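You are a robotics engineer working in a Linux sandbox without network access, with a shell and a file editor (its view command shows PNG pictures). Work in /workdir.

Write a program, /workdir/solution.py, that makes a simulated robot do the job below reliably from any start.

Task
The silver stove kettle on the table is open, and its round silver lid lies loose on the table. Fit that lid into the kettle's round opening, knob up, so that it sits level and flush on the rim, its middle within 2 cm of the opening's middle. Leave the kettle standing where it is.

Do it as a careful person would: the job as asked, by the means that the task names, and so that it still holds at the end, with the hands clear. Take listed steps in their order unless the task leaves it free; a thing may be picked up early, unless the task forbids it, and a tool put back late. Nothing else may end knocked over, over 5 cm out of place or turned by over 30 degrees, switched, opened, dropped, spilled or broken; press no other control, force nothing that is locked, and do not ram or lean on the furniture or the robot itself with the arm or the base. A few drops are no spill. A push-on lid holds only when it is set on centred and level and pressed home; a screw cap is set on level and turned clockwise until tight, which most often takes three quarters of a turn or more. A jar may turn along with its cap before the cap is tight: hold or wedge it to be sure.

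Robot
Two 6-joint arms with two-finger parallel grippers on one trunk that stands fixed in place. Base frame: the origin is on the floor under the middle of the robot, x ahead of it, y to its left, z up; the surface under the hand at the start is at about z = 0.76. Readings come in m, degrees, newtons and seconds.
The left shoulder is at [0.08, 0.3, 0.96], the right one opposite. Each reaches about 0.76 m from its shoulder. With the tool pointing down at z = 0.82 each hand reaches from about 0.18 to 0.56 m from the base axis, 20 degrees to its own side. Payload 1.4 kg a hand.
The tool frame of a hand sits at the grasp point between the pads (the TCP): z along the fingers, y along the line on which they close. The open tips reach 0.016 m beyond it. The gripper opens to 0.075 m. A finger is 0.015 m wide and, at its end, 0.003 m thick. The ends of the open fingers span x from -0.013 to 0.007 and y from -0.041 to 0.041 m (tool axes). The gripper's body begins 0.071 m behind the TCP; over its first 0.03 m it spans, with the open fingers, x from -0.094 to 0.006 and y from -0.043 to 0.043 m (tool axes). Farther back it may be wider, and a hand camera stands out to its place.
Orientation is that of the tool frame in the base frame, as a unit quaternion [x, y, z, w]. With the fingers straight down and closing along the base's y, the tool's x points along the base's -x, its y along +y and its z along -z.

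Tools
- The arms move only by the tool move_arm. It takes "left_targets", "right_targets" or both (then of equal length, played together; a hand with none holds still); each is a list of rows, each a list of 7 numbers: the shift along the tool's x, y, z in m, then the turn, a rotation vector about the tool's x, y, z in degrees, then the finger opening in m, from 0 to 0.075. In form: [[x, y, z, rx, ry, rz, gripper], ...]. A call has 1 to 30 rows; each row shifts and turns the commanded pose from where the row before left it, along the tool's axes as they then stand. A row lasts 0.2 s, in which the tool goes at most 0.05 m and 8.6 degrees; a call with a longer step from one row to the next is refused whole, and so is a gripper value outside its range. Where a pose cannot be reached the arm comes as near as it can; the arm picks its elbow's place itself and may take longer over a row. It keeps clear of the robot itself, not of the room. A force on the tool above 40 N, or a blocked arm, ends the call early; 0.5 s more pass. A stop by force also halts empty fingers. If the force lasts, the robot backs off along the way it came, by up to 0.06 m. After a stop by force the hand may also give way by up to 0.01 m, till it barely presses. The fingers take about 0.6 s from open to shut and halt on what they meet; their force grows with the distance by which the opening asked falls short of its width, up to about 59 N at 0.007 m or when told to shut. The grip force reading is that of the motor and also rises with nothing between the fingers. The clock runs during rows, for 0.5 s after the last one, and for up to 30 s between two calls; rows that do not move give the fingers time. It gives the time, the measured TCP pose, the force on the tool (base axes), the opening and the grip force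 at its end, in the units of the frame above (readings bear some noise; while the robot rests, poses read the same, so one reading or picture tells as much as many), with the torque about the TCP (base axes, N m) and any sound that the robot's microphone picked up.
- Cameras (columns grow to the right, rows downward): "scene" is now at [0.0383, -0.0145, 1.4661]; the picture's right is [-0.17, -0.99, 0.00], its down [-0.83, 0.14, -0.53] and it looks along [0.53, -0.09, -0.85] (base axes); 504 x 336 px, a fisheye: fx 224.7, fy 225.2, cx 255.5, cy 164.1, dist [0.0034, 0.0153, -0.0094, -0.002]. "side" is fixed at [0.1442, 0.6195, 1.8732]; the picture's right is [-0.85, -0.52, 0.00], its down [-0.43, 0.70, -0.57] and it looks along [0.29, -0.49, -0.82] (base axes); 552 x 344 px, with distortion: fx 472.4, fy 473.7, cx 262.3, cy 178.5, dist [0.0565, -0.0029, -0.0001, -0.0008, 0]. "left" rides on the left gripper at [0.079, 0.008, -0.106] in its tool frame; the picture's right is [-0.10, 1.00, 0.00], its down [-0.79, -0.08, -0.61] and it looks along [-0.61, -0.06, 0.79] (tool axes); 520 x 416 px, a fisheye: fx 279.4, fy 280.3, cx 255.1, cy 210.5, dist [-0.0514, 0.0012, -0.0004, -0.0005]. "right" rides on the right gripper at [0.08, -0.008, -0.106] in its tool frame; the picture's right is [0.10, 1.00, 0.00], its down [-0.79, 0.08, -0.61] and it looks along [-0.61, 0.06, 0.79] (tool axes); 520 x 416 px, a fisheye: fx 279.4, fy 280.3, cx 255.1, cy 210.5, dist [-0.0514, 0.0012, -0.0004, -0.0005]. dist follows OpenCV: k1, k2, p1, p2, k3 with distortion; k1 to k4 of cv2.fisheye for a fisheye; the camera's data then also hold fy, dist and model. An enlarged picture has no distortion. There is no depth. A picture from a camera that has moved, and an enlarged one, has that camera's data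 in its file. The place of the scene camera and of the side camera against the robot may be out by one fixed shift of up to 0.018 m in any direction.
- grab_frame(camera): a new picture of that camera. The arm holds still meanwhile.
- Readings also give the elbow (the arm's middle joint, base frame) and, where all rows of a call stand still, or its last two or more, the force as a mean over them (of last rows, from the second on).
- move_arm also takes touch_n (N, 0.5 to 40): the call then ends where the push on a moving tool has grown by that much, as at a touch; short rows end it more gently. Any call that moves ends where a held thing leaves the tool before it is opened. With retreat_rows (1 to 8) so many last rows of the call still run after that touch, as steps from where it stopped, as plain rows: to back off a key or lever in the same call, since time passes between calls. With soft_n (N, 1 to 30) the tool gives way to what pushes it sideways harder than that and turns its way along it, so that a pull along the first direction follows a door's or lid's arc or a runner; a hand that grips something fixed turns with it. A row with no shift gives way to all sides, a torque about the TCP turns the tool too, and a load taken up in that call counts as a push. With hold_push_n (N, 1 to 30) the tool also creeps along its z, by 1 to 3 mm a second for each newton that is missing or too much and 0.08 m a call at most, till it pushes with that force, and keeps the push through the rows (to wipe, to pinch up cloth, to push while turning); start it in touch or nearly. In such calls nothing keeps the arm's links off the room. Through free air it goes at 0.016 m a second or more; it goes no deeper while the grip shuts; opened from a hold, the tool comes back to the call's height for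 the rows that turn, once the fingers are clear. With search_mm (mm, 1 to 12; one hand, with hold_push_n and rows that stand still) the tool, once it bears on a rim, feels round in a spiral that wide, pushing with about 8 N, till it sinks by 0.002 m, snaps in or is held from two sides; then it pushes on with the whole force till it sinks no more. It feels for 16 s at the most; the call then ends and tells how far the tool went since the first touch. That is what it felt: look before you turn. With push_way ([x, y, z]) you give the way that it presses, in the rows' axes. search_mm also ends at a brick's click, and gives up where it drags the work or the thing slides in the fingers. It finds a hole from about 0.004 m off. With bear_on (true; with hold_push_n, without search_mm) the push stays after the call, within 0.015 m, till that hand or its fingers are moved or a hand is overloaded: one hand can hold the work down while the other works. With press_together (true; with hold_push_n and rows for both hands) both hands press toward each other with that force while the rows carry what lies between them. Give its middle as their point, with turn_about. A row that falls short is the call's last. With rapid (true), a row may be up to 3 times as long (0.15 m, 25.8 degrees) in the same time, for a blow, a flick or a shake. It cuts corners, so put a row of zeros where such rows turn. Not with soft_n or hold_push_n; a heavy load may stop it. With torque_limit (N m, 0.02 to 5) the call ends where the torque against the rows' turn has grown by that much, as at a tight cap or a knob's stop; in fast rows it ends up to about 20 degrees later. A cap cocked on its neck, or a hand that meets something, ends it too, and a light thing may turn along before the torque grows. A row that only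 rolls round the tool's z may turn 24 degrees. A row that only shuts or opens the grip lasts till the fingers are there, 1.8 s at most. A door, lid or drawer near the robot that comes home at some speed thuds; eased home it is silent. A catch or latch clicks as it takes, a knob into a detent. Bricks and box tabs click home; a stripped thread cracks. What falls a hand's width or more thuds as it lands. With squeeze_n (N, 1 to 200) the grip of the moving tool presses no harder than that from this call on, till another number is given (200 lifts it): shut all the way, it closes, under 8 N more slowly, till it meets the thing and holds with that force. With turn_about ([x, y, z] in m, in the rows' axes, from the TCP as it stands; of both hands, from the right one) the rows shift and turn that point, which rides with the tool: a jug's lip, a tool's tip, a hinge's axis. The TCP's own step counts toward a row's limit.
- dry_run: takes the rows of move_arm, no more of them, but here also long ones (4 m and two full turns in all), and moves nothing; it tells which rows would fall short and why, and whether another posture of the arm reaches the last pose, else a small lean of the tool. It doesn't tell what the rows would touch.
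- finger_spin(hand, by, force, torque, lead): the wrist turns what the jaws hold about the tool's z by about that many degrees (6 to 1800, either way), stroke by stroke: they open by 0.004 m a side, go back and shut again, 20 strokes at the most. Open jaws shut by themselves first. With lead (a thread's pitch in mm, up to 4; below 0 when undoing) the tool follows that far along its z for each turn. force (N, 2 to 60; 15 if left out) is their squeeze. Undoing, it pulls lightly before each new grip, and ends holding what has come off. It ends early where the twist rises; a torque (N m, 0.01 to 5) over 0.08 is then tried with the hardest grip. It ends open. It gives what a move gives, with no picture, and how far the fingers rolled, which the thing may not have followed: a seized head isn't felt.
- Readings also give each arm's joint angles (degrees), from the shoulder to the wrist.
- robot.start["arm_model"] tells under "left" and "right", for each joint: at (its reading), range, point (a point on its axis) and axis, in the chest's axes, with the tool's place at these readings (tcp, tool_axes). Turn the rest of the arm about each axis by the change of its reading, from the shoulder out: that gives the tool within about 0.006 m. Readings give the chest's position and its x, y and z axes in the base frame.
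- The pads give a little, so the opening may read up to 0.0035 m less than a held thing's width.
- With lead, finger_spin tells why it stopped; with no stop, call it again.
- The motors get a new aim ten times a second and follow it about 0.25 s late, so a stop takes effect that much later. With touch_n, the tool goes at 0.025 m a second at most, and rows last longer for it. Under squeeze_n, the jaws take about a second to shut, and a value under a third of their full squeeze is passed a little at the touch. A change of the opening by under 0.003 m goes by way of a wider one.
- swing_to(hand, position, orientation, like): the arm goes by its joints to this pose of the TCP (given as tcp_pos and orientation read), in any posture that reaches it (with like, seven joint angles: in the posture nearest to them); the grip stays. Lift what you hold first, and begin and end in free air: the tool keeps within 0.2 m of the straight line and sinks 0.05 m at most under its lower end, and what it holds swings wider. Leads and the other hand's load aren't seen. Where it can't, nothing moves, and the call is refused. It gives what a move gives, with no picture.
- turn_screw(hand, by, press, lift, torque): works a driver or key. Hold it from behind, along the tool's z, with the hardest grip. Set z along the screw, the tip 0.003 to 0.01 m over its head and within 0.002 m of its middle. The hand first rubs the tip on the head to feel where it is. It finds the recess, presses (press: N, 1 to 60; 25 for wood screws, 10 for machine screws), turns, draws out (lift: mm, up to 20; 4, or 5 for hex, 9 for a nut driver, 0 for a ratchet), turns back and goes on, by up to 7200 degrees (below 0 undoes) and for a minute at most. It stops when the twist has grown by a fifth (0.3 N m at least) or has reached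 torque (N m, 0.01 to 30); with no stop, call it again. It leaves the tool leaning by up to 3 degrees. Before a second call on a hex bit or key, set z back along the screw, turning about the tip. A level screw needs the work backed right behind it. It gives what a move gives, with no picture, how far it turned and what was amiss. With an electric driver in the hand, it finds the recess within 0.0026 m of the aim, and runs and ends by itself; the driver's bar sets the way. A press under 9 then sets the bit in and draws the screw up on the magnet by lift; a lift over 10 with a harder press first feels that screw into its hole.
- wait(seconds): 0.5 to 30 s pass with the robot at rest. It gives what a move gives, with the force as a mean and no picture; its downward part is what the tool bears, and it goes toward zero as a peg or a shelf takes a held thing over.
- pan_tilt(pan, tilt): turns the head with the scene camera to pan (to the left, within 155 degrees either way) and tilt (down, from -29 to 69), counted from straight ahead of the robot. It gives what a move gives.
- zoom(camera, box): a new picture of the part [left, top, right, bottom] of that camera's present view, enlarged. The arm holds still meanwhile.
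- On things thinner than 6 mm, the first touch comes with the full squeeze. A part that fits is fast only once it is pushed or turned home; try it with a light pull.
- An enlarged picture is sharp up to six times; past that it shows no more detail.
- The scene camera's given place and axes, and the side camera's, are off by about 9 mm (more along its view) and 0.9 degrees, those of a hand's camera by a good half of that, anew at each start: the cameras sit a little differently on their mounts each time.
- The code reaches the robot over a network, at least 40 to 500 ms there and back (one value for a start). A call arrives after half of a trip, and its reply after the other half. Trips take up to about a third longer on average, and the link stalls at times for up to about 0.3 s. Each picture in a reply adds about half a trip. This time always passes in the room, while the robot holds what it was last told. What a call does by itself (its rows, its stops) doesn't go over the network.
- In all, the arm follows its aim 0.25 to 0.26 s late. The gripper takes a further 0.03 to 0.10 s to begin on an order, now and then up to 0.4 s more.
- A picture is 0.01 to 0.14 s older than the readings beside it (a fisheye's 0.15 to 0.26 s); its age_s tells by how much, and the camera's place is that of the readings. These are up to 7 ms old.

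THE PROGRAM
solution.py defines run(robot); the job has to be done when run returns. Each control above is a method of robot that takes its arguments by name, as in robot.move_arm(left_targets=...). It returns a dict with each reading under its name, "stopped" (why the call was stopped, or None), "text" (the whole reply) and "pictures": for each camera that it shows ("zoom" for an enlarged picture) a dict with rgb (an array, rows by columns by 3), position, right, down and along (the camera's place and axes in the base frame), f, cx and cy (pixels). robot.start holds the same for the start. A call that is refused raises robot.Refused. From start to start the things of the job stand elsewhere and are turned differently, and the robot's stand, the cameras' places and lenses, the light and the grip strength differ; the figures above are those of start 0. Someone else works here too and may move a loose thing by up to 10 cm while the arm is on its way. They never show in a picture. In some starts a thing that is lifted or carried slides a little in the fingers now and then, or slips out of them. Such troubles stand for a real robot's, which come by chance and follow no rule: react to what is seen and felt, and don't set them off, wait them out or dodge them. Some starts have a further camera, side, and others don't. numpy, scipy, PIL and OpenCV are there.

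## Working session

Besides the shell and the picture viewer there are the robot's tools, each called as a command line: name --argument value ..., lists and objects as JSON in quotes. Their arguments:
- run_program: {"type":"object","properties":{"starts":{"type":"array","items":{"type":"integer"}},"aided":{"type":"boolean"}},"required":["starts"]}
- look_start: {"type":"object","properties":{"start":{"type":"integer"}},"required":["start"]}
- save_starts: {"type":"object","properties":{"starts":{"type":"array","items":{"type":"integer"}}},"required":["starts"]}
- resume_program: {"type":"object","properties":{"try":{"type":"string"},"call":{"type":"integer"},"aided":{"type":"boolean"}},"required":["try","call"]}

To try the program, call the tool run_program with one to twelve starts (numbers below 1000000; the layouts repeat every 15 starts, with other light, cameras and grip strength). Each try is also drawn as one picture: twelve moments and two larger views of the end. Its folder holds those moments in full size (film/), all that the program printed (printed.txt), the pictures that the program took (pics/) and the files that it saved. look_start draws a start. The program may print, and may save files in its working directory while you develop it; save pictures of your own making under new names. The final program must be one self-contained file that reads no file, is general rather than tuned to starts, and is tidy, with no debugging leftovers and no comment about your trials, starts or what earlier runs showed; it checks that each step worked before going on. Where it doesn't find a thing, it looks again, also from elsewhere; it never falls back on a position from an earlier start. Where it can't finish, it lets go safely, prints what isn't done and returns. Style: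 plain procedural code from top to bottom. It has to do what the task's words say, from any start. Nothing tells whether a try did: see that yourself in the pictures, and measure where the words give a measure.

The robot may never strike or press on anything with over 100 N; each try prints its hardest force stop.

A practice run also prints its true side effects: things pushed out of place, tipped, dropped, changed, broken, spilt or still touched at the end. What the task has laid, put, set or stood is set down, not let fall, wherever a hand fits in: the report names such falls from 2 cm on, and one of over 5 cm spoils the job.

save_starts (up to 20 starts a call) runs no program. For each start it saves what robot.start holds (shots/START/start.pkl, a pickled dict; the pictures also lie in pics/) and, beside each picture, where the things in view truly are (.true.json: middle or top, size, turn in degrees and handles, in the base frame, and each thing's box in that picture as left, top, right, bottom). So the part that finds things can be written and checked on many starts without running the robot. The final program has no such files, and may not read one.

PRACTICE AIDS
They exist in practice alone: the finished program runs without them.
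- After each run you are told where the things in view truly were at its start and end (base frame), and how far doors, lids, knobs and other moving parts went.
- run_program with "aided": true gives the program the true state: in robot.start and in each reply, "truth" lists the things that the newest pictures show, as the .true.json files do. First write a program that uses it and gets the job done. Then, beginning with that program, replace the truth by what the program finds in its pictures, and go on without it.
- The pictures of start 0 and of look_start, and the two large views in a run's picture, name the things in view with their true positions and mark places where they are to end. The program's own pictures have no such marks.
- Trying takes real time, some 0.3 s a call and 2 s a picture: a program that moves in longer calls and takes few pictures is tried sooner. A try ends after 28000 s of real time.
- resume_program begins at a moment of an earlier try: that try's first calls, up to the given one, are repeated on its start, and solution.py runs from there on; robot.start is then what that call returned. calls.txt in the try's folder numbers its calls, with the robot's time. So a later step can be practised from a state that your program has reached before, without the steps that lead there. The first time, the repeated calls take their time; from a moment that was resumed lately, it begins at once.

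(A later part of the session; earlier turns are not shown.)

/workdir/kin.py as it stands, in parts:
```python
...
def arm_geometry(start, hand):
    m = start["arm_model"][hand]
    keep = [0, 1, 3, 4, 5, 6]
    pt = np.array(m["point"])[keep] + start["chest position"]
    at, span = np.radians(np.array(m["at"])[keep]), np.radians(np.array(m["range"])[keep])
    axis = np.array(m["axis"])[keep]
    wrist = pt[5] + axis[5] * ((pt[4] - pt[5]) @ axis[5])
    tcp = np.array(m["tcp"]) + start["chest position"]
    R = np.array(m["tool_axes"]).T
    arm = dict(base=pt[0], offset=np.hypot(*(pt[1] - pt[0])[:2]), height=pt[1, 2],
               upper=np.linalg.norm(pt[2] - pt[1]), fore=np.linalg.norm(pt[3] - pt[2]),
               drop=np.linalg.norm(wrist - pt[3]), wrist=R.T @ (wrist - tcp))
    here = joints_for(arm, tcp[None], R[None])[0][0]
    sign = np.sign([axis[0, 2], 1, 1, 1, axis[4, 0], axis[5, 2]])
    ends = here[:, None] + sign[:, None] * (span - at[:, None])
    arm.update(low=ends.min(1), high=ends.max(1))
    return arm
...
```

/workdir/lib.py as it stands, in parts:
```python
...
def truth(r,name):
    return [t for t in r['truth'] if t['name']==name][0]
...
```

View /workdir/v/a.png

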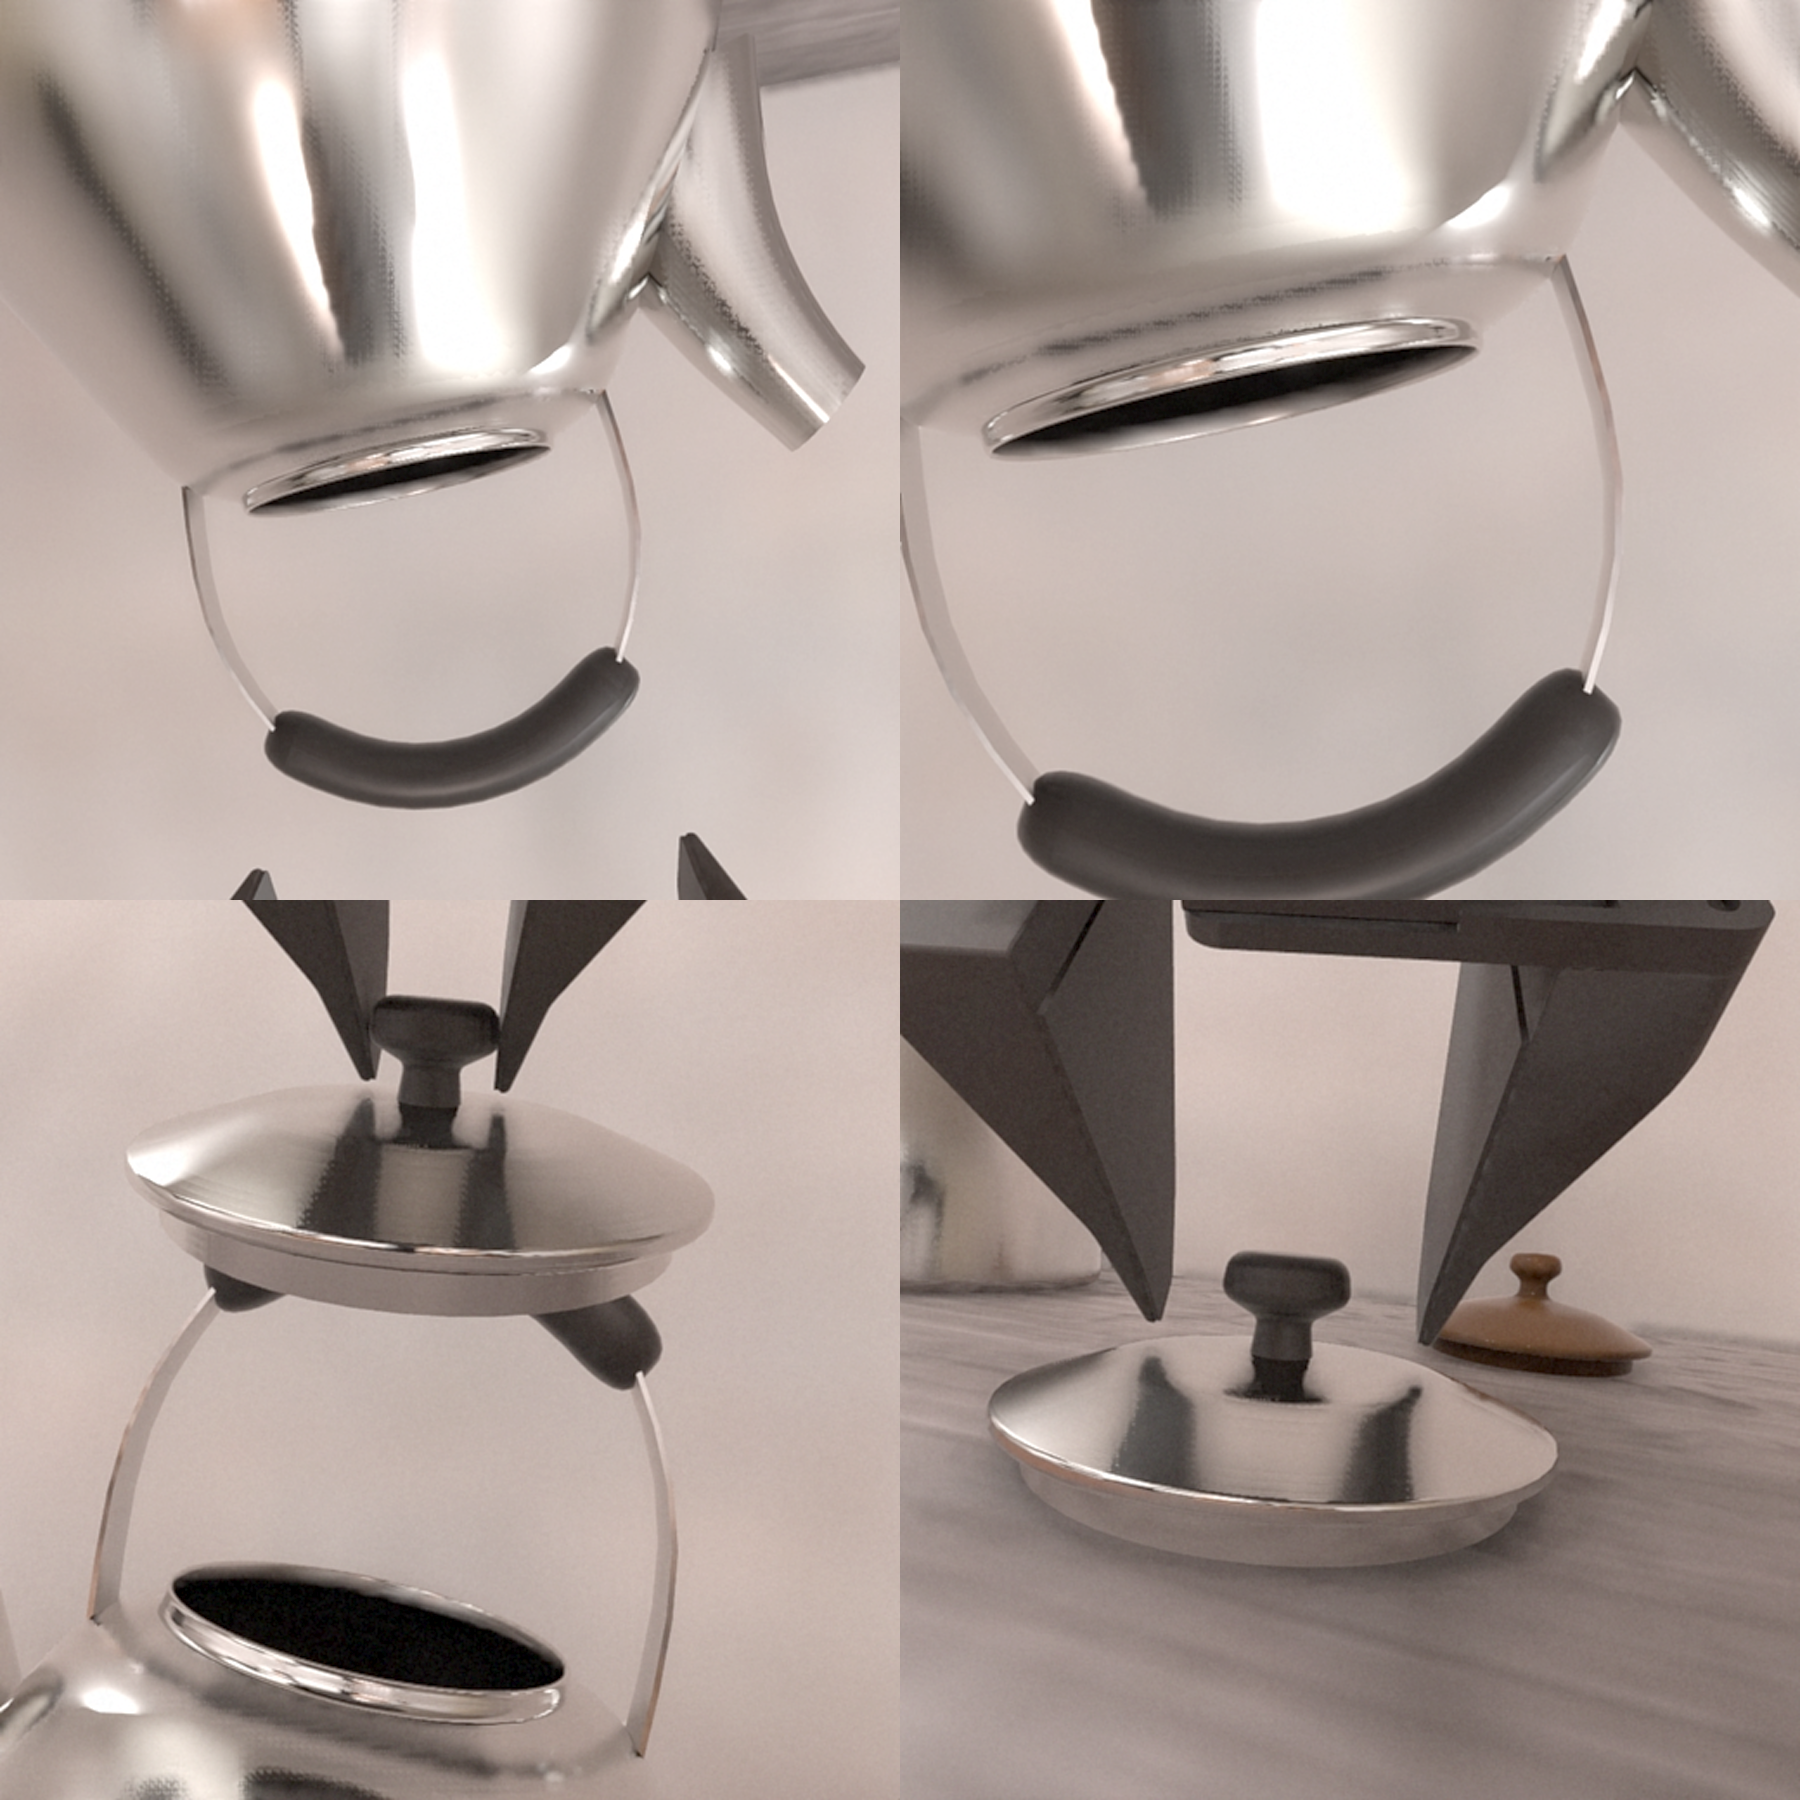

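```bash
mkdir -p /workdir/dev; cd /workdir; cat > dev/vis.py <<'E'
import cv2
import numpy as np
from scipy.spatial.transform import Rotation

UP = np.array([0.0, 0.0, 1.0])
def unit(v):
    return v / (np.linalg.norm(v, axis=-1, keepdims=True) + 1e-12)
def turn(v):
    return Rotation.from_rotvec(v).as_matrix()
def turn_vector(R):
    return Rotation.from_matrix(R).as_rotvec()

def swept(centre, axis, radius, slope=0.0, facing=UP, within=180, dark=0, weight=1.0):
    """A round surface given by cross-sections. Its outline counts where the surface normal lies
    `within` so many degrees of `facing`; `dark` is 1 where it is darker than what lies behind."""
    n = len(centre)
    columns = dict(centre=centre, axis=unit(axis) + 0 * centre, facing=unit(facing) + 0 * centre)
    for name, value in dict(radius=radius, slope=slope, limit=np.cos(np.radians(within)) - 1e-6,
                            dark=dark, weight=weight).items():
        columns[name] = value + np.zeros(n)
    return join(dict(columns, side=np.ones(n)), dict(columns, side=-np.ones(n)))

def join(*parts):
    return {name: np.concatenate([part[name] for part in parts]) for name in parts[0]}

def ring(radius, height, bead, rise, within, count=48, **look):
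    a = np.arange(count) * 2 * np.pi / count
    out = np.c_[np.cos(a), np.sin(a), 0 * a]
    facing = np.cos(np.radians(rise)) * out + np.sin(np.radians(rise)) * UP
    return swept(radius * out + height * UP, np.cross(UP, out), bead, 0.0, facing, within, **look)

def tube(points, radius, count, **look):
    points, radius = np.array(points), radius + np.zeros(len(points))
    s = np.r_[0, np.cumsum(np.linalg.norm(np.diff(points, axis=0), axis=1))]
    t = np.linspace(0, s[-1], count)
    centre = np.stack([np.interp(t, s, c) for c in points.T], -1)
    radius = np.interp(t, s, radius)
    return swept(centre, np.gradient(centre, axis=0), radius, -np.gradient(radius, t), **look)

def outline(shape, eye):
    """Outline points, their normals and weights, as seen from one or many places in the shape's frame."""
    w = eye[..., None, :] - shape["centre"]
    along = (w * shape["axis"]).sum(-1)
    w = w - along[..., None] * shape["axis"]
    far = np.sqrt((w * w).sum(-1)) + 1e-9
    c = (shape["radius"] - shape["slope"] * along) / far
    s = shape["side"] * np.sqrt(np.maximum(1 - c * c, 0))
    u = (c[..., None] * w + s[..., None] * np.cross(shape["axis"], w)) / far[..., None]
    normal = unit(u + shape["slope"][:, None] * shape["axis"])
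    seen = (np.abs(c) < 1) & ((normal * shape["facing"]).sum(-1) > shape["limit"])
    return shape["centre"] + shape["radius"][:, None] * u, normal, seen * shape["weight"]

def camera_axes(pic):
    return np.array([pic["right"], pic["down"], pic["along"]], float).T

def project(pic, points):
    x, y, z = np.moveaxis((points - np.asarray(pic["position"])) @ camera_axes(pic), -1, 0)
    if pic.get("model") == "fisheye":
        r = np.hypot(x, y) + 1e-9
        t = np.arctan2(r, z)
        scale = t * np.polyval([*pic["dist"][::-1], 1], t * t) / r
    else:
        scale = 1 / np.maximum(z, 0.01)
    return np.stack([pic["cx"] + pic["f"] * x * scale, pic["cy"] + pic.get("fy", pic["f"]) * y * scale], -1)

def gradients(pic, blur):
    grey = np.log(cv2.GaussianBlur(pic["rgb"].astype(np.float32).mean(2), (0, 0), blur) + 12)
    return np.dstack([cv2.Sobel(grey, cv2.CV_32F, 1, 0), cv2.Sobel(grey, cv2.CV_32F, 0, 1)]) * blur * 0.31

def in_picture(pic, shape, p, R):
    """The outline of a shape at one or many poses: places, normals, pixels, directions and weights."""
    eye = ((np.asarray(pic["position"]) - p)[..., None, :] @ R)[..., 0, :]
    points, normal, weight = outline(shape, eye)
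    points, normal = points @ np.swapaxes(R, -1, -2) + p[..., None, :], normal @ np.swapaxes(R, -1, -2)
    return points, normal, project(pic, points), unit(normal @ camera_axes(pic)[:, :2]), weight

def usable(pic, pixel):
    h, w = pic["rgb"].shape[:2]
    u, v = np.rint(np.clip(pixel[..., 0], 0, w - 1)).astype(int), np.rint(np.clip(pixel[..., 1], 0, h - 1)).astype(int)
    free = (u > 1) & (v > 1) & (u < w - 2) & (v < h - 2)
    return u, v, free & ~pic["hidden"][v, u] if "hidden" in pic else free

def edge_offsets(pic, slopes, shape, pixel, way, reach):
    """For each outline point, how far along its normal the best matching edge lies, and how clear that is."""
    steps = np.arange(-reach, reach + 1)
    at = (pixel[:, None] + steps[:, None] * way[:, None]).astype(np.float32)
    g = cv2.remap(slopes, at[..., 0], at[..., 1], cv2.INTER_LINEAR)
    across = (g * way[:, None]).sum(-1)
    size = np.hypot(g[..., 0], g[..., 1]) + 1e-6
    across = np.where(shape["dark"][:, None] == 0, np.abs(across), np.maximum(across * shape["dark"][:, None], 0))
    clear = across / np.hypot(size, np.where(shape["dark"] == 0, 0.08, 0.25)[:, None]) * (across / size) ** 6
    clear[:, 1:-1] *= (across[:, 1:-1] >= across[:, :-2]) & (across[:, 1:-1] > across[:, 2:])
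    best = 1 + np.argmax((clear * (1 - 0.5 * (steps / reach) ** 2))[:, 1:-1], 1)
    row = np.arange(len(best))
    a, b, c = across[row, best - 1], across[row, best], across[row, best + 1]
    return steps[best] + np.clip(0.5 * (a - c) / np.minimum(a - 2 * b + c, -1e-9), -1, 1), clear[row, best]

def refine(pic, shape, p, R, guess, spread, reaches, slopes=None, detail=False):
    """Pull a pose onto the picture's edges. Gives the pose and the share of the outline that lies on edges."""
    slopes = gradients(pic, 1.2) if slopes is None else slopes
    for reach in reaches:
        points, normal, pixel, way, weight = in_picture(pic, shape, p, R)
        size = ((points - pic["position"]) @ pic["along"]) * np.linalg.norm(normal @ camera_axes(pic)[:, :2], axis=1) / pic["f"]
        offset, clear = edge_offsets(pic, slopes, shape, pixel, way, int(max(3, reach / np.median(size))))
        weight = weight * usable(pic, pixel)[2]
        J, miss = np.c_[normal, np.cross(points - p, normal)], offset * size
        pull = np.r_[guess[0] - p, turn_vector(guess[1] @ R.T)]
        noise, step = np.hypot(0.2 * reach, 0.6 * size), np.zeros(6)
        for _ in range(4):
            w = weight * clear / (1 + ((miss - J @ step) / noise) ** 2) ** 1.5 / (2.5 * noise) ** 2
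            step = np.linalg.solve((J.T * w) @ J + np.diag(spread ** -2), (J.T * w) @ miss + pull / spread ** 2)
        p, R = p + step[:3], turn(step[3:]) @ R
    match = clear / (1 + ((miss - J @ step) / np.hypot(0.0005, size)) ** 4)
    support = (weight * match).sum() / (weight.sum() + 5)
    if detail: return dict(J=J,miss=miss-J@step,w=w,points=points,normal=normal,pixel=pixel,way=way,offset=offset,weight=weight,match=match,size=size,p=p,R=R,support=support,pull=pull)
    return p, R, support

def direction_maps(pic, slack):
    """How well an edge of each of 16 directions is met within `slack` pixels of each pixel."""
    g = gradients(pic, max(1.0, 0.2 * slack))
    size = np.hypot(g[..., 0], g[..., 1]) + 1e-6
    disc = cv2.getStructuringElement(cv2.MORPH_ELLIPSE, (2 * int(0.7 * slack) + 1,) * 2)
    maps = []
    for soft in (0.15, 0.4):
        for a in np.arange(16) * np.pi / 8:
            c = (g[..., 0] * np.float32(np.cos(a)) + g[..., 1] * np.float32(np.sin(a))) / size
            c = np.abs(c) if soft < 0.3 else np.maximum(c, 0)
            m = cv2.dilate(c ** 8 * size ** 2 / (size ** 2 + soft ** 2), disc)
            maps.append(cv2.GaussianBlur(m, (0, 0), 0.5 * slack))
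    return np.array(maps)

def rate_poses(pic, maps, shape, p, R):
    scores = []
    for i in range(0, len(p), 500):
        _, _, pixel, way, weight = in_picture(pic, shape, p[i:i + 500], R[i:i + 500])
        u, v, free = usable(pic, pixel)
        sector = np.rint(np.arctan2(way[..., 1], way[..., 0]) * 8 / np.pi).astype(int) + 8 * (shape["dark"] < 0)
        met = np.where(free, maps[sector % 16 + 16 * (shape["dark"] != 0), v, u], 0.2)
        scores.append((met * weight).sum(1) / (weight.sum(1) + 1))
    return np.concatenate(scores)

def locate(pic, shape, guess, spread, span=None, count=4000, slack=0.005):
    """Search for a shape round a guessed pose; `spread` is how far the guess may be off (m and radians)."""
    rng = np.random.default_rng(0)
    span = 2 * spread if span is None else span
    scale = pic["f"] / np.linalg.norm(guess[0] - pic["position"])
    weight = in_picture(pic, shape, *guess)[4] if span[:2].max() < 0.15 else shape["weight"]
    coarse = {name: column[weight > 0][::3] for name, column in shape.items()}
    tries = rng.uniform(-1, 1, (count, 6)) * span
    for width, keep in ((slack, 60), (slack, 30), (0.5 * slack, 30)):
        maps = direction_maps(pic, max(1.5, width * scale))
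        order = np.argsort(-rate_poses(pic, maps, coarse, guess[0] + tries[:, :3], turn(tries[:, 3:]) @ guess[1]))
        best = tries[order[:keep]]
        jitter = np.minimum(0.3 * span, width * np.array([0.8, 0.8, 0.8, 12, 12, 12]))
        tries = np.vstack([best, np.repeat(best, 1200 // keep, 0) + rng.normal(size=(1200, 6)) * jitter])
    slopes = gradients(pic, 1.2)
    reaches = slack * np.array([1, 1, 0.7, 0.5, 0.4, 0.3, 0.3])
    fits = [refine(pic, shape, guess[0] + t[:3], turn(t[3:]) @ guess[1], guess, spread, reaches, slopes) for t in best[:30:4]]
    return max(fits, key=lambda fit: fit[2])
E
cat > dev/shapes.py <<'E'
from vis import *
KP=dict(hz=0.212,hR=0.080,ha=0.70,hr=0.0115,hc=0.007,rr=0.0455,rz=0.1235,rb=0.0017,br=0.0955,bz=0.004,bb=0.004,wr=0.0995,wz=0.03,
  s0x=-0.088,s0z=0.075,s0r=0.019,s1x=-0.108,s1z=0.098,s1r=0.0145,s2x=-0.124,s2z=0.125,s2r=0.011,
  t0=0.063,t1=0.068,t2=0.069,t3=0.066,t4=0.060,tw=0.0065,c0=0.096,c1=0.083,c2=0.068)
def kettle_parts(P=KP):
    a=np.linspace(-P['ha'],P['ha'],31)
    arc=np.c_[P['hR']*np.sin(a),0*a,P['hz']-P['hR']*(1-np.cos(a))]
    T=np.c_[np.cos(a),0*a,-np.sin(a)]
    parts={'handle':swept(arc,T,P['hr'],dark=1,weight=1.5)}
    ends=[]
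    for i,s in ((0,-1),(-1,1)):
        b=np.arange(20)*2*np.pi/20
        u=np.cos(b)[:,None]*np.cross(T[i],[0,1,0])+np.sin(b)[:,None]*np.array([0,1.,0])
        ends.append(swept(arc[i]+(P['hr']-P['hc'])*u,np.cross(T[i],u),P['hc'],facing=u+s*T[i],within=45,dark=1,weight=1))
        ph=np.radians([15,30,45,60])
        ends.append(swept(arc[i]+s*T[i]*P['hc']*np.sin(ph)[:,None],s*T[i],P['hr']-P['hc']*(1-np.cos(ph)),np.tan(ph),dark=1,weight=1))
    parts['ends']=join(*ends)
    parts['rim']=ring(P['rr'],P['rz'],P['rb'],150,90,64)
    parts['rimout']=ring(P['rr'],P['rz'],P['rb'],45,50,48,weight=0.5)
    parts['base']=ring(P['br'],P['bz'],P['bb'],-45,45,64,weight=0.5)
    parts['belly']=ring(P['wr']-0.01,P['wz'],0.01,10,12,64,weight=0.5)
    parts['body']=tube([[0,0,0.045],[0,0,0.075],[0,0,0.102]],np.array([P['c0'],P['c1'],P['c2']]),10,weight=0.3)
    parts['spout']=tube([[P['s%dx'%i],0,P['s%dz'%i]] for i in range(3)],np.array([P['s%dr'%i] for i in range(3)]),10,weight=0.7)
    z=[0.115,0.133,0.151,0.167,0.181]
    parts['straps']=join(*[tube([[s*P['t%d'%i],y*P['tw'],z[i]] for i in range(5)],0.0007,8,weight=0.3,facing=np.array([0,y,0.]),within=90) for s in (-1,1) for y in (-1,1)])
    return parts
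LP=dict(kr=0.0085,kb=0.003,kt=0.034,kl=0.0305,st=0.0056,er=0.048,ez=0.0075,eb=0.001,fr=0.043,fz=0.0005)
def lid_parts(P=LP):
    parts={'top':ring(P['kr'],P['kt'],P['kb'],45,50,24,dark=1,weight=1.5),
           'low':ring(P['kr'],P['kl'],P['kb'],-20,25,24,dark=1,weight=1),
           'topside':tube([[0,0,P['kl']],[0,0,P['kt']]],P['kr']+P['kb'],3,dark=1,weight=1.5),
           'stem':tube([[0,0,0.017],[0,0,0.022]],P['st'],3,dark=1,weight=1),
           'edge':ring(P['er'],P['ez'],P['eb'],0,90,72),
           'flange':ring(P['fr'],P['fz'],0.0005,-75,25,72,weight=0.7)}
    return parts
E
cat > dev/util.py <<'E'
import json,cv2,numpy as np,pickle,glob,time
from vis import *
def loadpic(p):
    p=p[:-4] if p.endswith('.png') else p
    c=json.load(open(p+'.json'))
    for k in ['position','right','down','along','dist']:
        if k in c: c[k]=np.array(c[k],float)
    c['rgb']=cv2.imread(p+'.png')[:,:,::-1].copy(); c['name']=p
    return c
def draw(pic,items,W=600,text='',flip=False):
    s=W/pic['rgb'].shape[1]
    im=cv2.resize(pic['rgb'][:,:,::-1],None,fx=s,fy=s,interpolation=cv2.INTER_CUBIC); im=(255*(im/255.)**0.7).astype(np.uint8)
    slopes=gradients(pic,1.2)
    for shape,p,R in items:
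        _,_,px,way,w=in_picture(pic,shape,p,R)
        off,cl=edge_offsets(pic,slopes,shape,px,way,3)
        fr=usable(pic,px)[2]
        for q,d,ww,o,c,f in zip(px,way,w,off,cl,fr):
            if ww>0:
                q=(q+0.5)*s-0.5; col=(255,100,0) if not f else (0,255,0) if c>0.4 and abs(o)<1.6 else (0,0,255)
                cv2.circle(im,(int(q[0]*16),int(q[1]*16)),int(1.1*16),col,-1,cv2.LINE_AA,4)
    if flip: im=im[::-1,::-1].copy()
    cv2.putText(im,(pic.get('name','').replace('pics/','').split('runs/')[-1]+' '+text),(3,12),0,0.42,(0,255,255))
    return im
def sheet(ims,cols,out='/workdir/v/a.png'):
    H=max(i.shape[0] for i in ims); W=max(i.shape[1] for i in ims)
    ims=[cv2.copyMakeBorder(i,0,H-i.shape[0],0,W-i.shape[1],0) for i in ims]
    while len(ims)%cols: ims.append(ims[0]*0)
    cv2.imwrite(out,np.vstack([np.hstack(ims[i:i+cols]) for i in range(0,len(ims),cols)]))
def yawR(d): return turn(np.radians(d)*UP)
def ypr(R): return np.round(Rotation.from_matrix(R).as_euler('ZYX',degrees=True),1)
E
cat > dev/a1.py <<'E'
from util import *; from shapes import *
K=join(*kettle_parts().values()); print(len(K['side']))
ims=[];out=[]
for d in sorted(glob.glob('../runs/015_start*')):
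    T=pickle.load(open(d+'/truth.pkl','rb'))['stove kettle']
    pic=loadpic(d+'/pics/008_zoom'); g=(np.r_[T['handles'][0][:2],0.76],yawR(T['yaw']))
    t=time.time()
    sp=np.array([.02,.02,.01,.02,.02,.05])
    p,R,s=locate(pic,K,g,sp)
    print(d[-7:],np.round((p-g[0])*1000),ypr(g[1].T@R),round(s,2),round(time.time()-t,1))
    ims.append(draw(pic,[(K,p,R)],600)); out.append((pic['name'],p,R))
sheet(ims[:6],3)
pickle.dump(out,open('k_scene.pkl','wb'))
E
cd dev; python3 a1.py
```

```text
742
_start0 [-5.  7. 18.] [ 0.4 -0.8  0.5] 0.42 1.1
_start1 [ 4.  5. -3.] [-0.4 -0.2  0.8] 0.58 0.9
start10 [ 4. -1.  5.] [-0.1 -1.  -1.3] 0.58 1.0
start11 [-10.  -5.   9.] [ 0.4  0.5 -0.3] 0.47 1.0
start12 [-2.  4.  2.] [ 0.5  0.7 -1.2] 0.44 1.0
_start3 [-17.  21.   1.] [ 0.  -0.8 -0.4] 0.62 1.0
_start4 [-12.   3.  -9.] [ 0.2  0.6 -0.7] 0.46 1.0
_start5 [-5. -9. -0.] [-0.4  0.6  0.9] 0.55 1.0
_start6 [21. -3.  6.] [-0.3 -0.7 -1.8] 0.69 0.9
_start7 [-12. -10.  11.] [ 0.2 -0.5 -1. ] 0.53 1.0
_start8 [-5. -1.  7.] [-0.6  1.1 -0.3] 0.49 1.1
_start9 [16. -0. -2.] [ 0.9 -0.6 -1.3] 0.52 1.0
```

View /workdir/v/a.png

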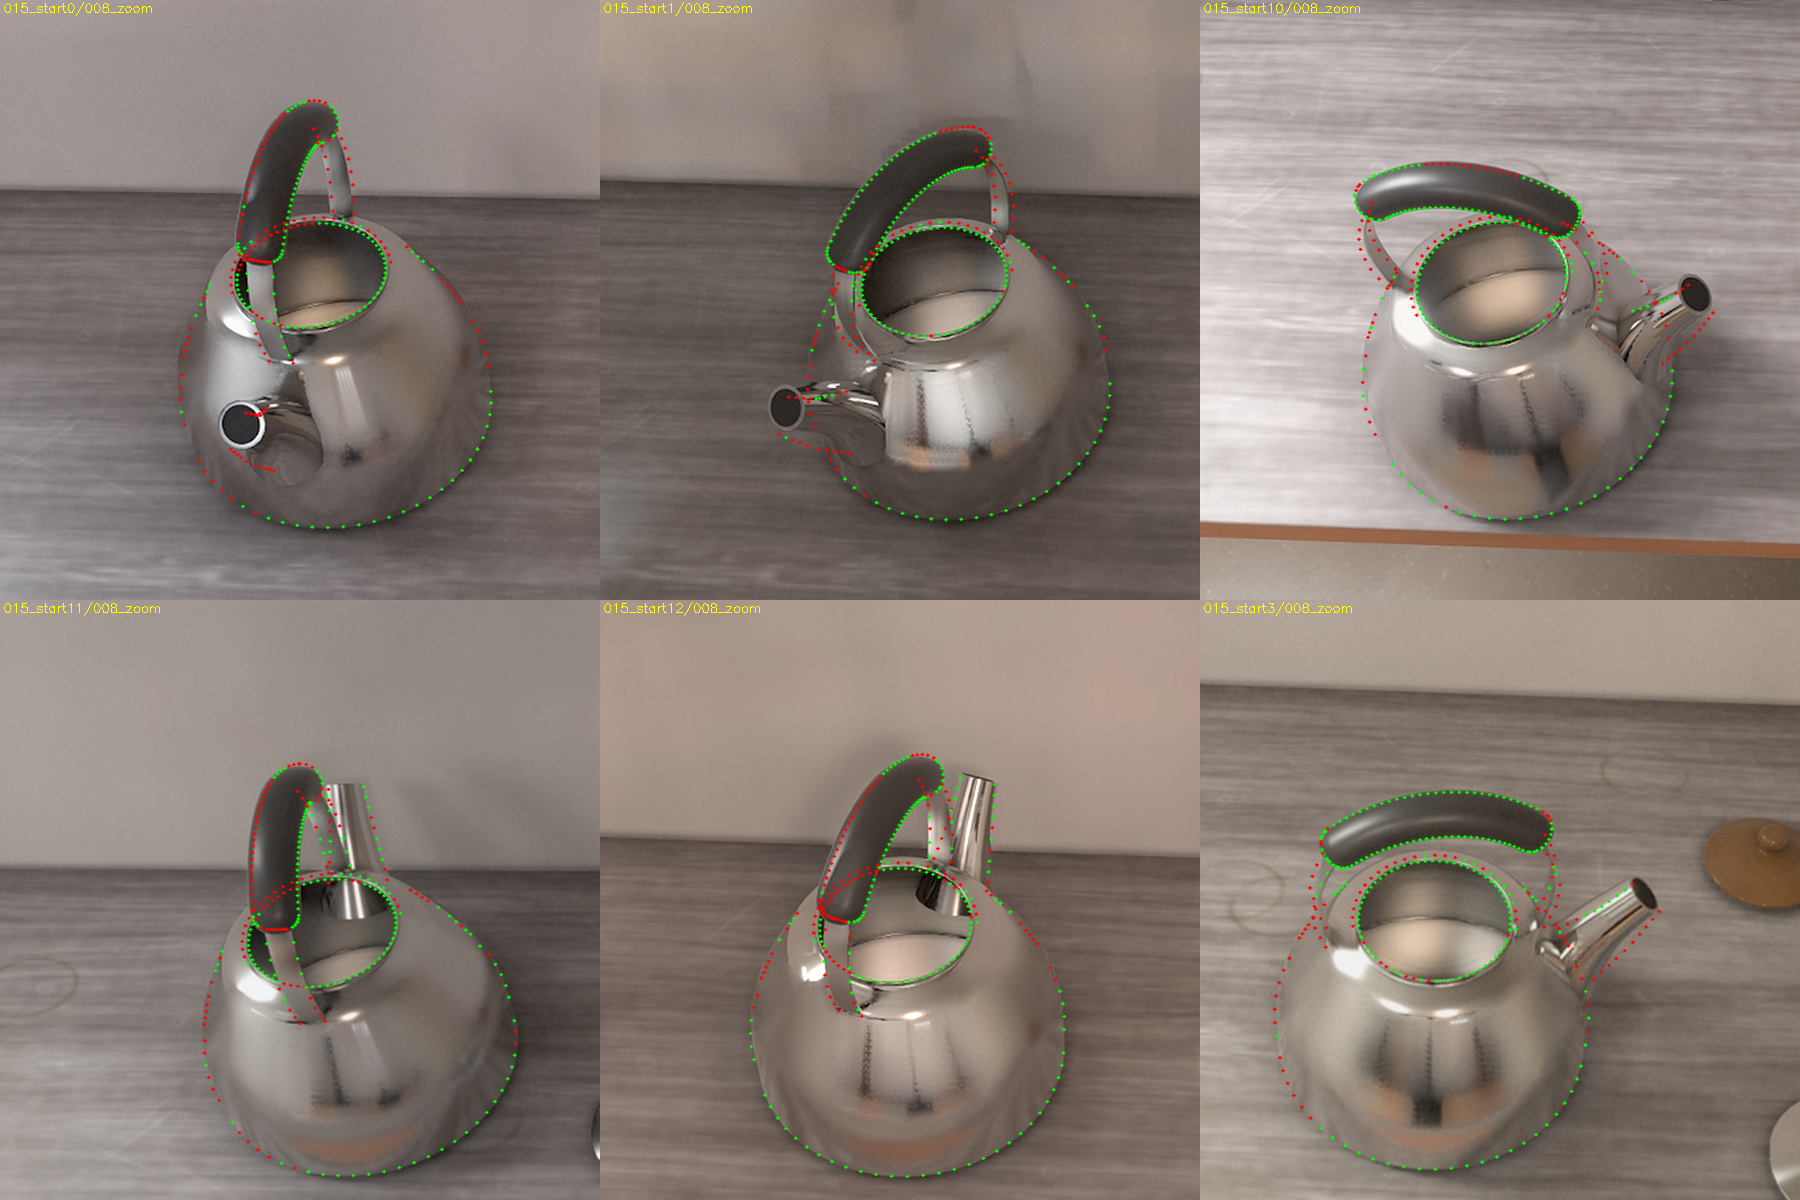

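```bash
cd /workdir/dev; cat > calib.py <<'E'
from util import *
def calibrate(views,parts,P,free,spread,reaches,ties=lambda P:[],sig=0.003,build=None):
    # views: list of [pic,p,R,guess]
    P=dict(P); P0=dict(P); n=len(free)
    build=build or (lambda P,v:join(*parts(P).values()))
    for reach in reaches:
        H=np.eye(n)/sig**2*np.array([0.002 if k in('ha',) else 1 for k in free]); b=H@np.array([P0[k]-P[k] for k in free]); sup=[]
        for v in views:
            pic,p,R,g=v[:4]
            S=build(P,v)
            d=refine(pic,S,p,R,g,spread,[reach]*2,detail=True); v[1],v[2]=d['p'],d['R']; sup.append(d['support'])
            pts,nr=in_picture(pic,S,v[1],v[2])[:2]
            Js=np.stack([((in_picture(pic,build({**P,k:P[k]+1e-5},v),v[1],v[2])[0]-pts)*nr).sum(1)/1e-5 for k in free],1)
            w=d['w']*(np.abs(Js).max(1)<5); J=d['J']
            A=(J.T*w)@J+np.diag(spread**-2.); B=(J.T*w)@Js
            pull=np.r_[g[0]-v[1],turn_vector(g[1]@v[2].T)]
            H+=(Js.T*w)@Js-B.T@np.linalg.solve(A,B); b+=(Js.T*w)@d['miss']-B.T@np.linalg.solve(A,(J.T*w)@d['miss']+pull/spread**2)
        for co,val,s in ties(P):
            a=np.array([co.get(k,0) for k in free]); H+=np.outer(a,a)/s**2; b+=a*(val-sum(P[k]*c for k,c in co.items()))/s**2
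        st=np.linalg.solve(H,b)
        for k,x in zip(free,st): P[k]+=x
    print('support',np.round(sup,2))
    print({k:round(float(v),4) for k,v in P.items()})
    return P
E
cat > a2.py <<'E'
from calib import *; from shapes import *
K=join(*kettle_parts().values())
T=[t for t in json.load(open(glob.glob('../shots/2/pics/*scene.true.json')[0]))['things'] if t['name']=='stove kettle'][0]; print(T)
g=(np.r_[T['handles'][0][:2],0.76],yawR(T['yaw']))
V=[]
for f in ['005_start2/pics/008_zoom','005_start2/pics/010_zoom','005_start2/pics/013_zoom','014_start2/pics/025_zoom','014_start2/pics/027_zoom','014_start2/pics/064_zoom']:
    try: pic=loadpic('../runs/'+f)
    except Exception as e: print(e); continue
    S=dict(K); 
    S={k:v.copy() for k,v in K.items()}; S['centre']=S['centre']-[0,0,0.15]
    p,R,s=locate(pic,S,(g[0]+[0,0,0.15+0.02],g[1]),np.array([.015,.015,.015,.06,.06,.06]),count=10000)
    p=p-R@[0,0,0.15]; print(f,np.round((p-g[0])*1000),ypr(g[1].T@R),round(s,2))
    V.append([pic,p,R,(p,R)])
sheet([draw(v[0],[(K,v[1],v[2])],600,flip=True) for v in V],3)
pickle.dump([(v[0]['name'],v[1],v[2]) for v in V],open('k_hand.pkl','wb'))
E
python3 a2.py
```

```text
{'name': 'stove kettle', 'centre': [0.588, 0.092, 0.872], 'size': [0.232, 0.199, 0.224], 'yaw': -82.0, 'tilt': 0, 'foot_top_z': [0.76, 0.984], 'handles': [[0.59, 0.076, 0.971]], 'box': [137, 171, 204, 236]}
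005_start2/pics/008_zoom [-17. -34.  22.] [ 0.2 -4.5 -3.5] 0.48
005_start2/pics/010_zoom [-21. -32.  22.] [ 1.2 -3.9 -3.5] 0.51
005_start2/pics/013_zoom [ 11. -37.  15.] [ 0.2 -3.4  1.3] 0.52
014_start2/pics/025_zoom [-20.  28.  30.] [-1.1  4.9  1.6] 0.51
014_start2/pics/027_zoom [-16.  21.  25.] [0.3 4.7 2.2] 0.4
014_start2/pics/064_zoom [16. 23. 28.] [-1.   4.2  8.7] 0.53
```

View /workdir/v/a.png

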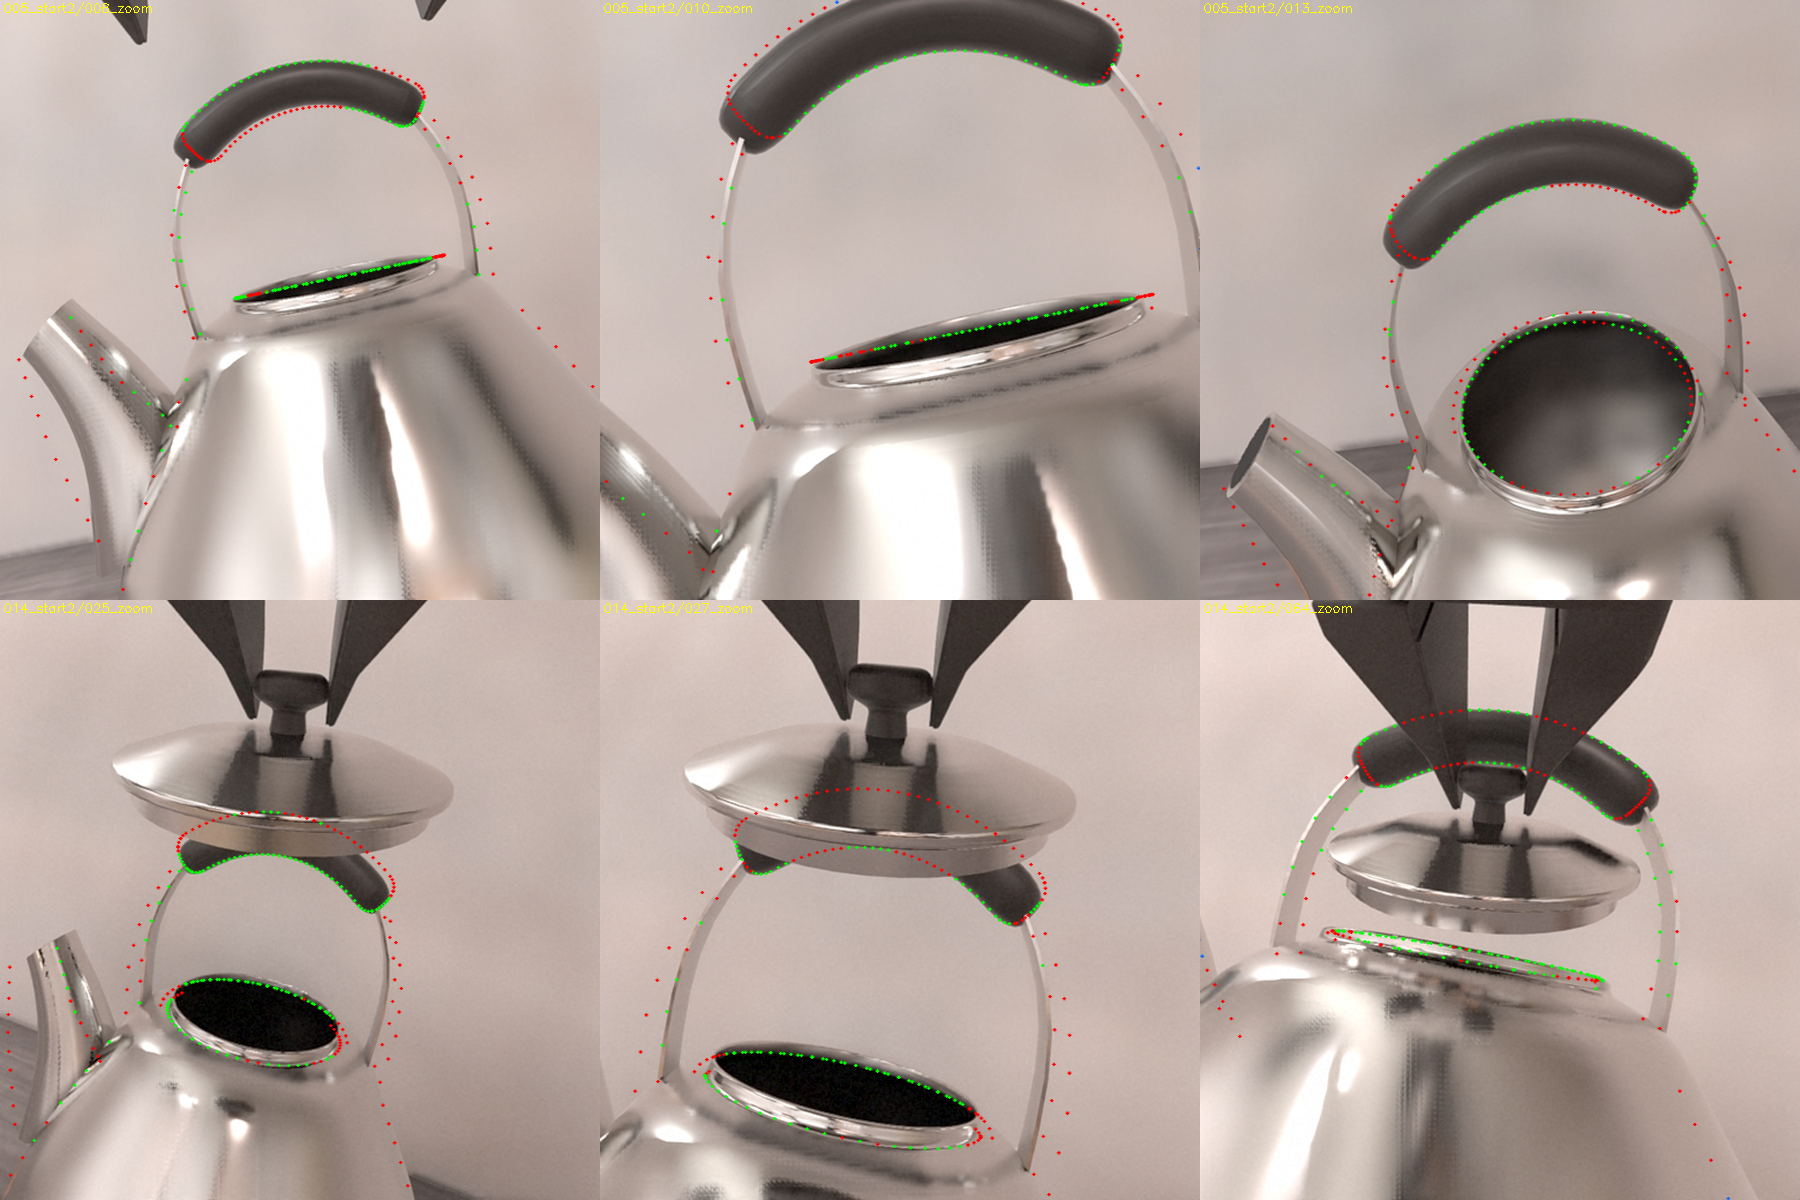

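```bash
cd /workdir/dev; python3 - <<'E'
import re
s=open('shapes.py').read()
s=s.replace("parts={'handle':swept(arc,T,P['hr'],dark=1,weight=1.5)}","""Y=np.array([0,1.,0])
    parts={'handle':join(*[swept(arc+s*P['hy']*Y,T,P['hr'],facing=s*Y,within=90,dark=1,weight=1.5) for s in (-1,1)])}""")
s=s.replace("arc[i]+(P['hr']-P['hc'])*u,","arc[i]+(P['hr']-P['hc'])*u+P['hy']*np.sign(u@Y)[:,None]*Y,")
s=s.replace("hz=0.212,hR=0.080,ha=0.70,hr=0.0115,hc=0.007,rr=0.0455,rz=0.1235","hy=0.001,hz=0.2128,hR=0.080,ha=0.72,hr=0.011,hc=0.007,rr=0.0445,rz=0.122")
s=s.replace("t0=0.063,t1=0.068,t2=0.069,t3=0.066,t4=0.060","t0=0.062,t1=0.066,t2=0.0665,t3=0.063,t4=0.0575").replace("s0x=-0.088","s0x=-0.085").replace("s1x=-0.108","s1x=-0.101").replace("s2x=-0.124","s2x=-0.119")
open('shapes.py','w').write(s)
E
cat > a3.py <<'E'
from calib import *; from shapes import *
V=[[loadpic(n),p,R,(p,R)] for n,p,R in pickle.load(open('k_scene.pkl','rb'))+pickle.load(open('k_hand.pkl','rb'))]
for v in V[:12]:
    T=pickle.load(open(v[0]['name'].split('/pics')[0]+'/truth.pkl','rb'))['stove kettle']
    v[3]=(np.r_[T['handles'][0][:2],0.76],yawR(T['yaw']))
sp=np.array([.02,.02,.015,.03,.03,.05])
P=calibrate(V[:15],kettle_parts,KP,list(KP),sp,[.006]*6+[.004]*5+[.003]*4+[.002]*4+[.0015]*3,lambda P:[({'wr':1},0.0995,1e-4),({'hz':1,'hr':1},0.224,1e-4),({'bb':1},0.004,5e-4),({'rb':1},0.0017,3e-4)])
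K=join(*kettle_parts(P).values())
for v in V[15:]:
    v[1],v[2],s=refine(v[0],K,v[1],v[2],v[3],sp,[.008]*5+[.004]*5+[.002]*4)
sheet([draw(v[0],[(K,v[1],v[2])],600,flip=True) for v in V[12:]]+[draw(v[0],[(K,v[1],v[2])],600) for v in V[:3]],3)
for v in V[:12]: print(np.round((v[1]-v[3][0])*1000),ypr(v[3][1].T@v[2]))
pickle.dump(P,open('KP.pkl','wb')); pickle.dump([(v[0]['name'],v[1],v[2]) for v in V[12:]],open('k_hand.pkl','wb'))
E
time python3 a3.py
```

```text
support [0.66 0.67 0.73 0.64 0.58 0.69 0.52 0.65 0.76 0.66 0.57 0.62 0.68 0.68
 0.78]
{'hy': 0.0024, 'hz': 0.2138, 'hR': 0.0782, 'ha': 0.741, 'hr': 0.0102, 'hc': 0.0071, 'rr': 0.0445, 'rz': 0.1254, 'rb': 0.0002, 'br': 0.0964, 'bz': 0.0053, 'bb': 0.004, 'wr': 0.0995, 'wz': 0.0308, 's0x': -0.0842, 's0z': 0.0753, 's0r': 0.0177, 's1x': -0.0995, 's1z': 0.0991, 's1r': 0.0146, 's2x': -0.1187, 's2z': 0.1253, 's2r': 0.0123, 't0': 0.0607, 't1': 0.0649, 't2': 0.0667, 't3': 0.0644, 't4': 0.0592, 'tw': 0.0066, 'c0': 0.0985, 'c1': 0.0853, 'c2': 0.0692}
[-3.  8. 14.] [ 0.7 -0.7  0.2]
[  9.   6. -12.] [-0.2  0.4  0. ]
[ 7.  1. -3.] [-0.2 -0.6 -0.5]
[-7. -4.  3.] [0.5 0.2 0.3]
[ 1.  4. -3.] [-0.2  0.7 -0.7]
[-13.  21.  -7.] [ 0.1 -1.   0.4]
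[ -8.   4. -18.] [-0.3 -0.2 -0. ]
[-0. -9. -9.] [-1.1  0.2  0.4]
[25. -1. -2.] [-0.3 -0.6 -1. ]
[-9. -8.  5.] [-0.2 -0.5 -0.8]
[ 1.  1. -2.] [-0.7  0.8  0. ]
[ 21.   2. -10.] [ 0.2 -0.3 -0.9]
real	0m20.076s
user	0m20.175s
sys	0m0.080s
```

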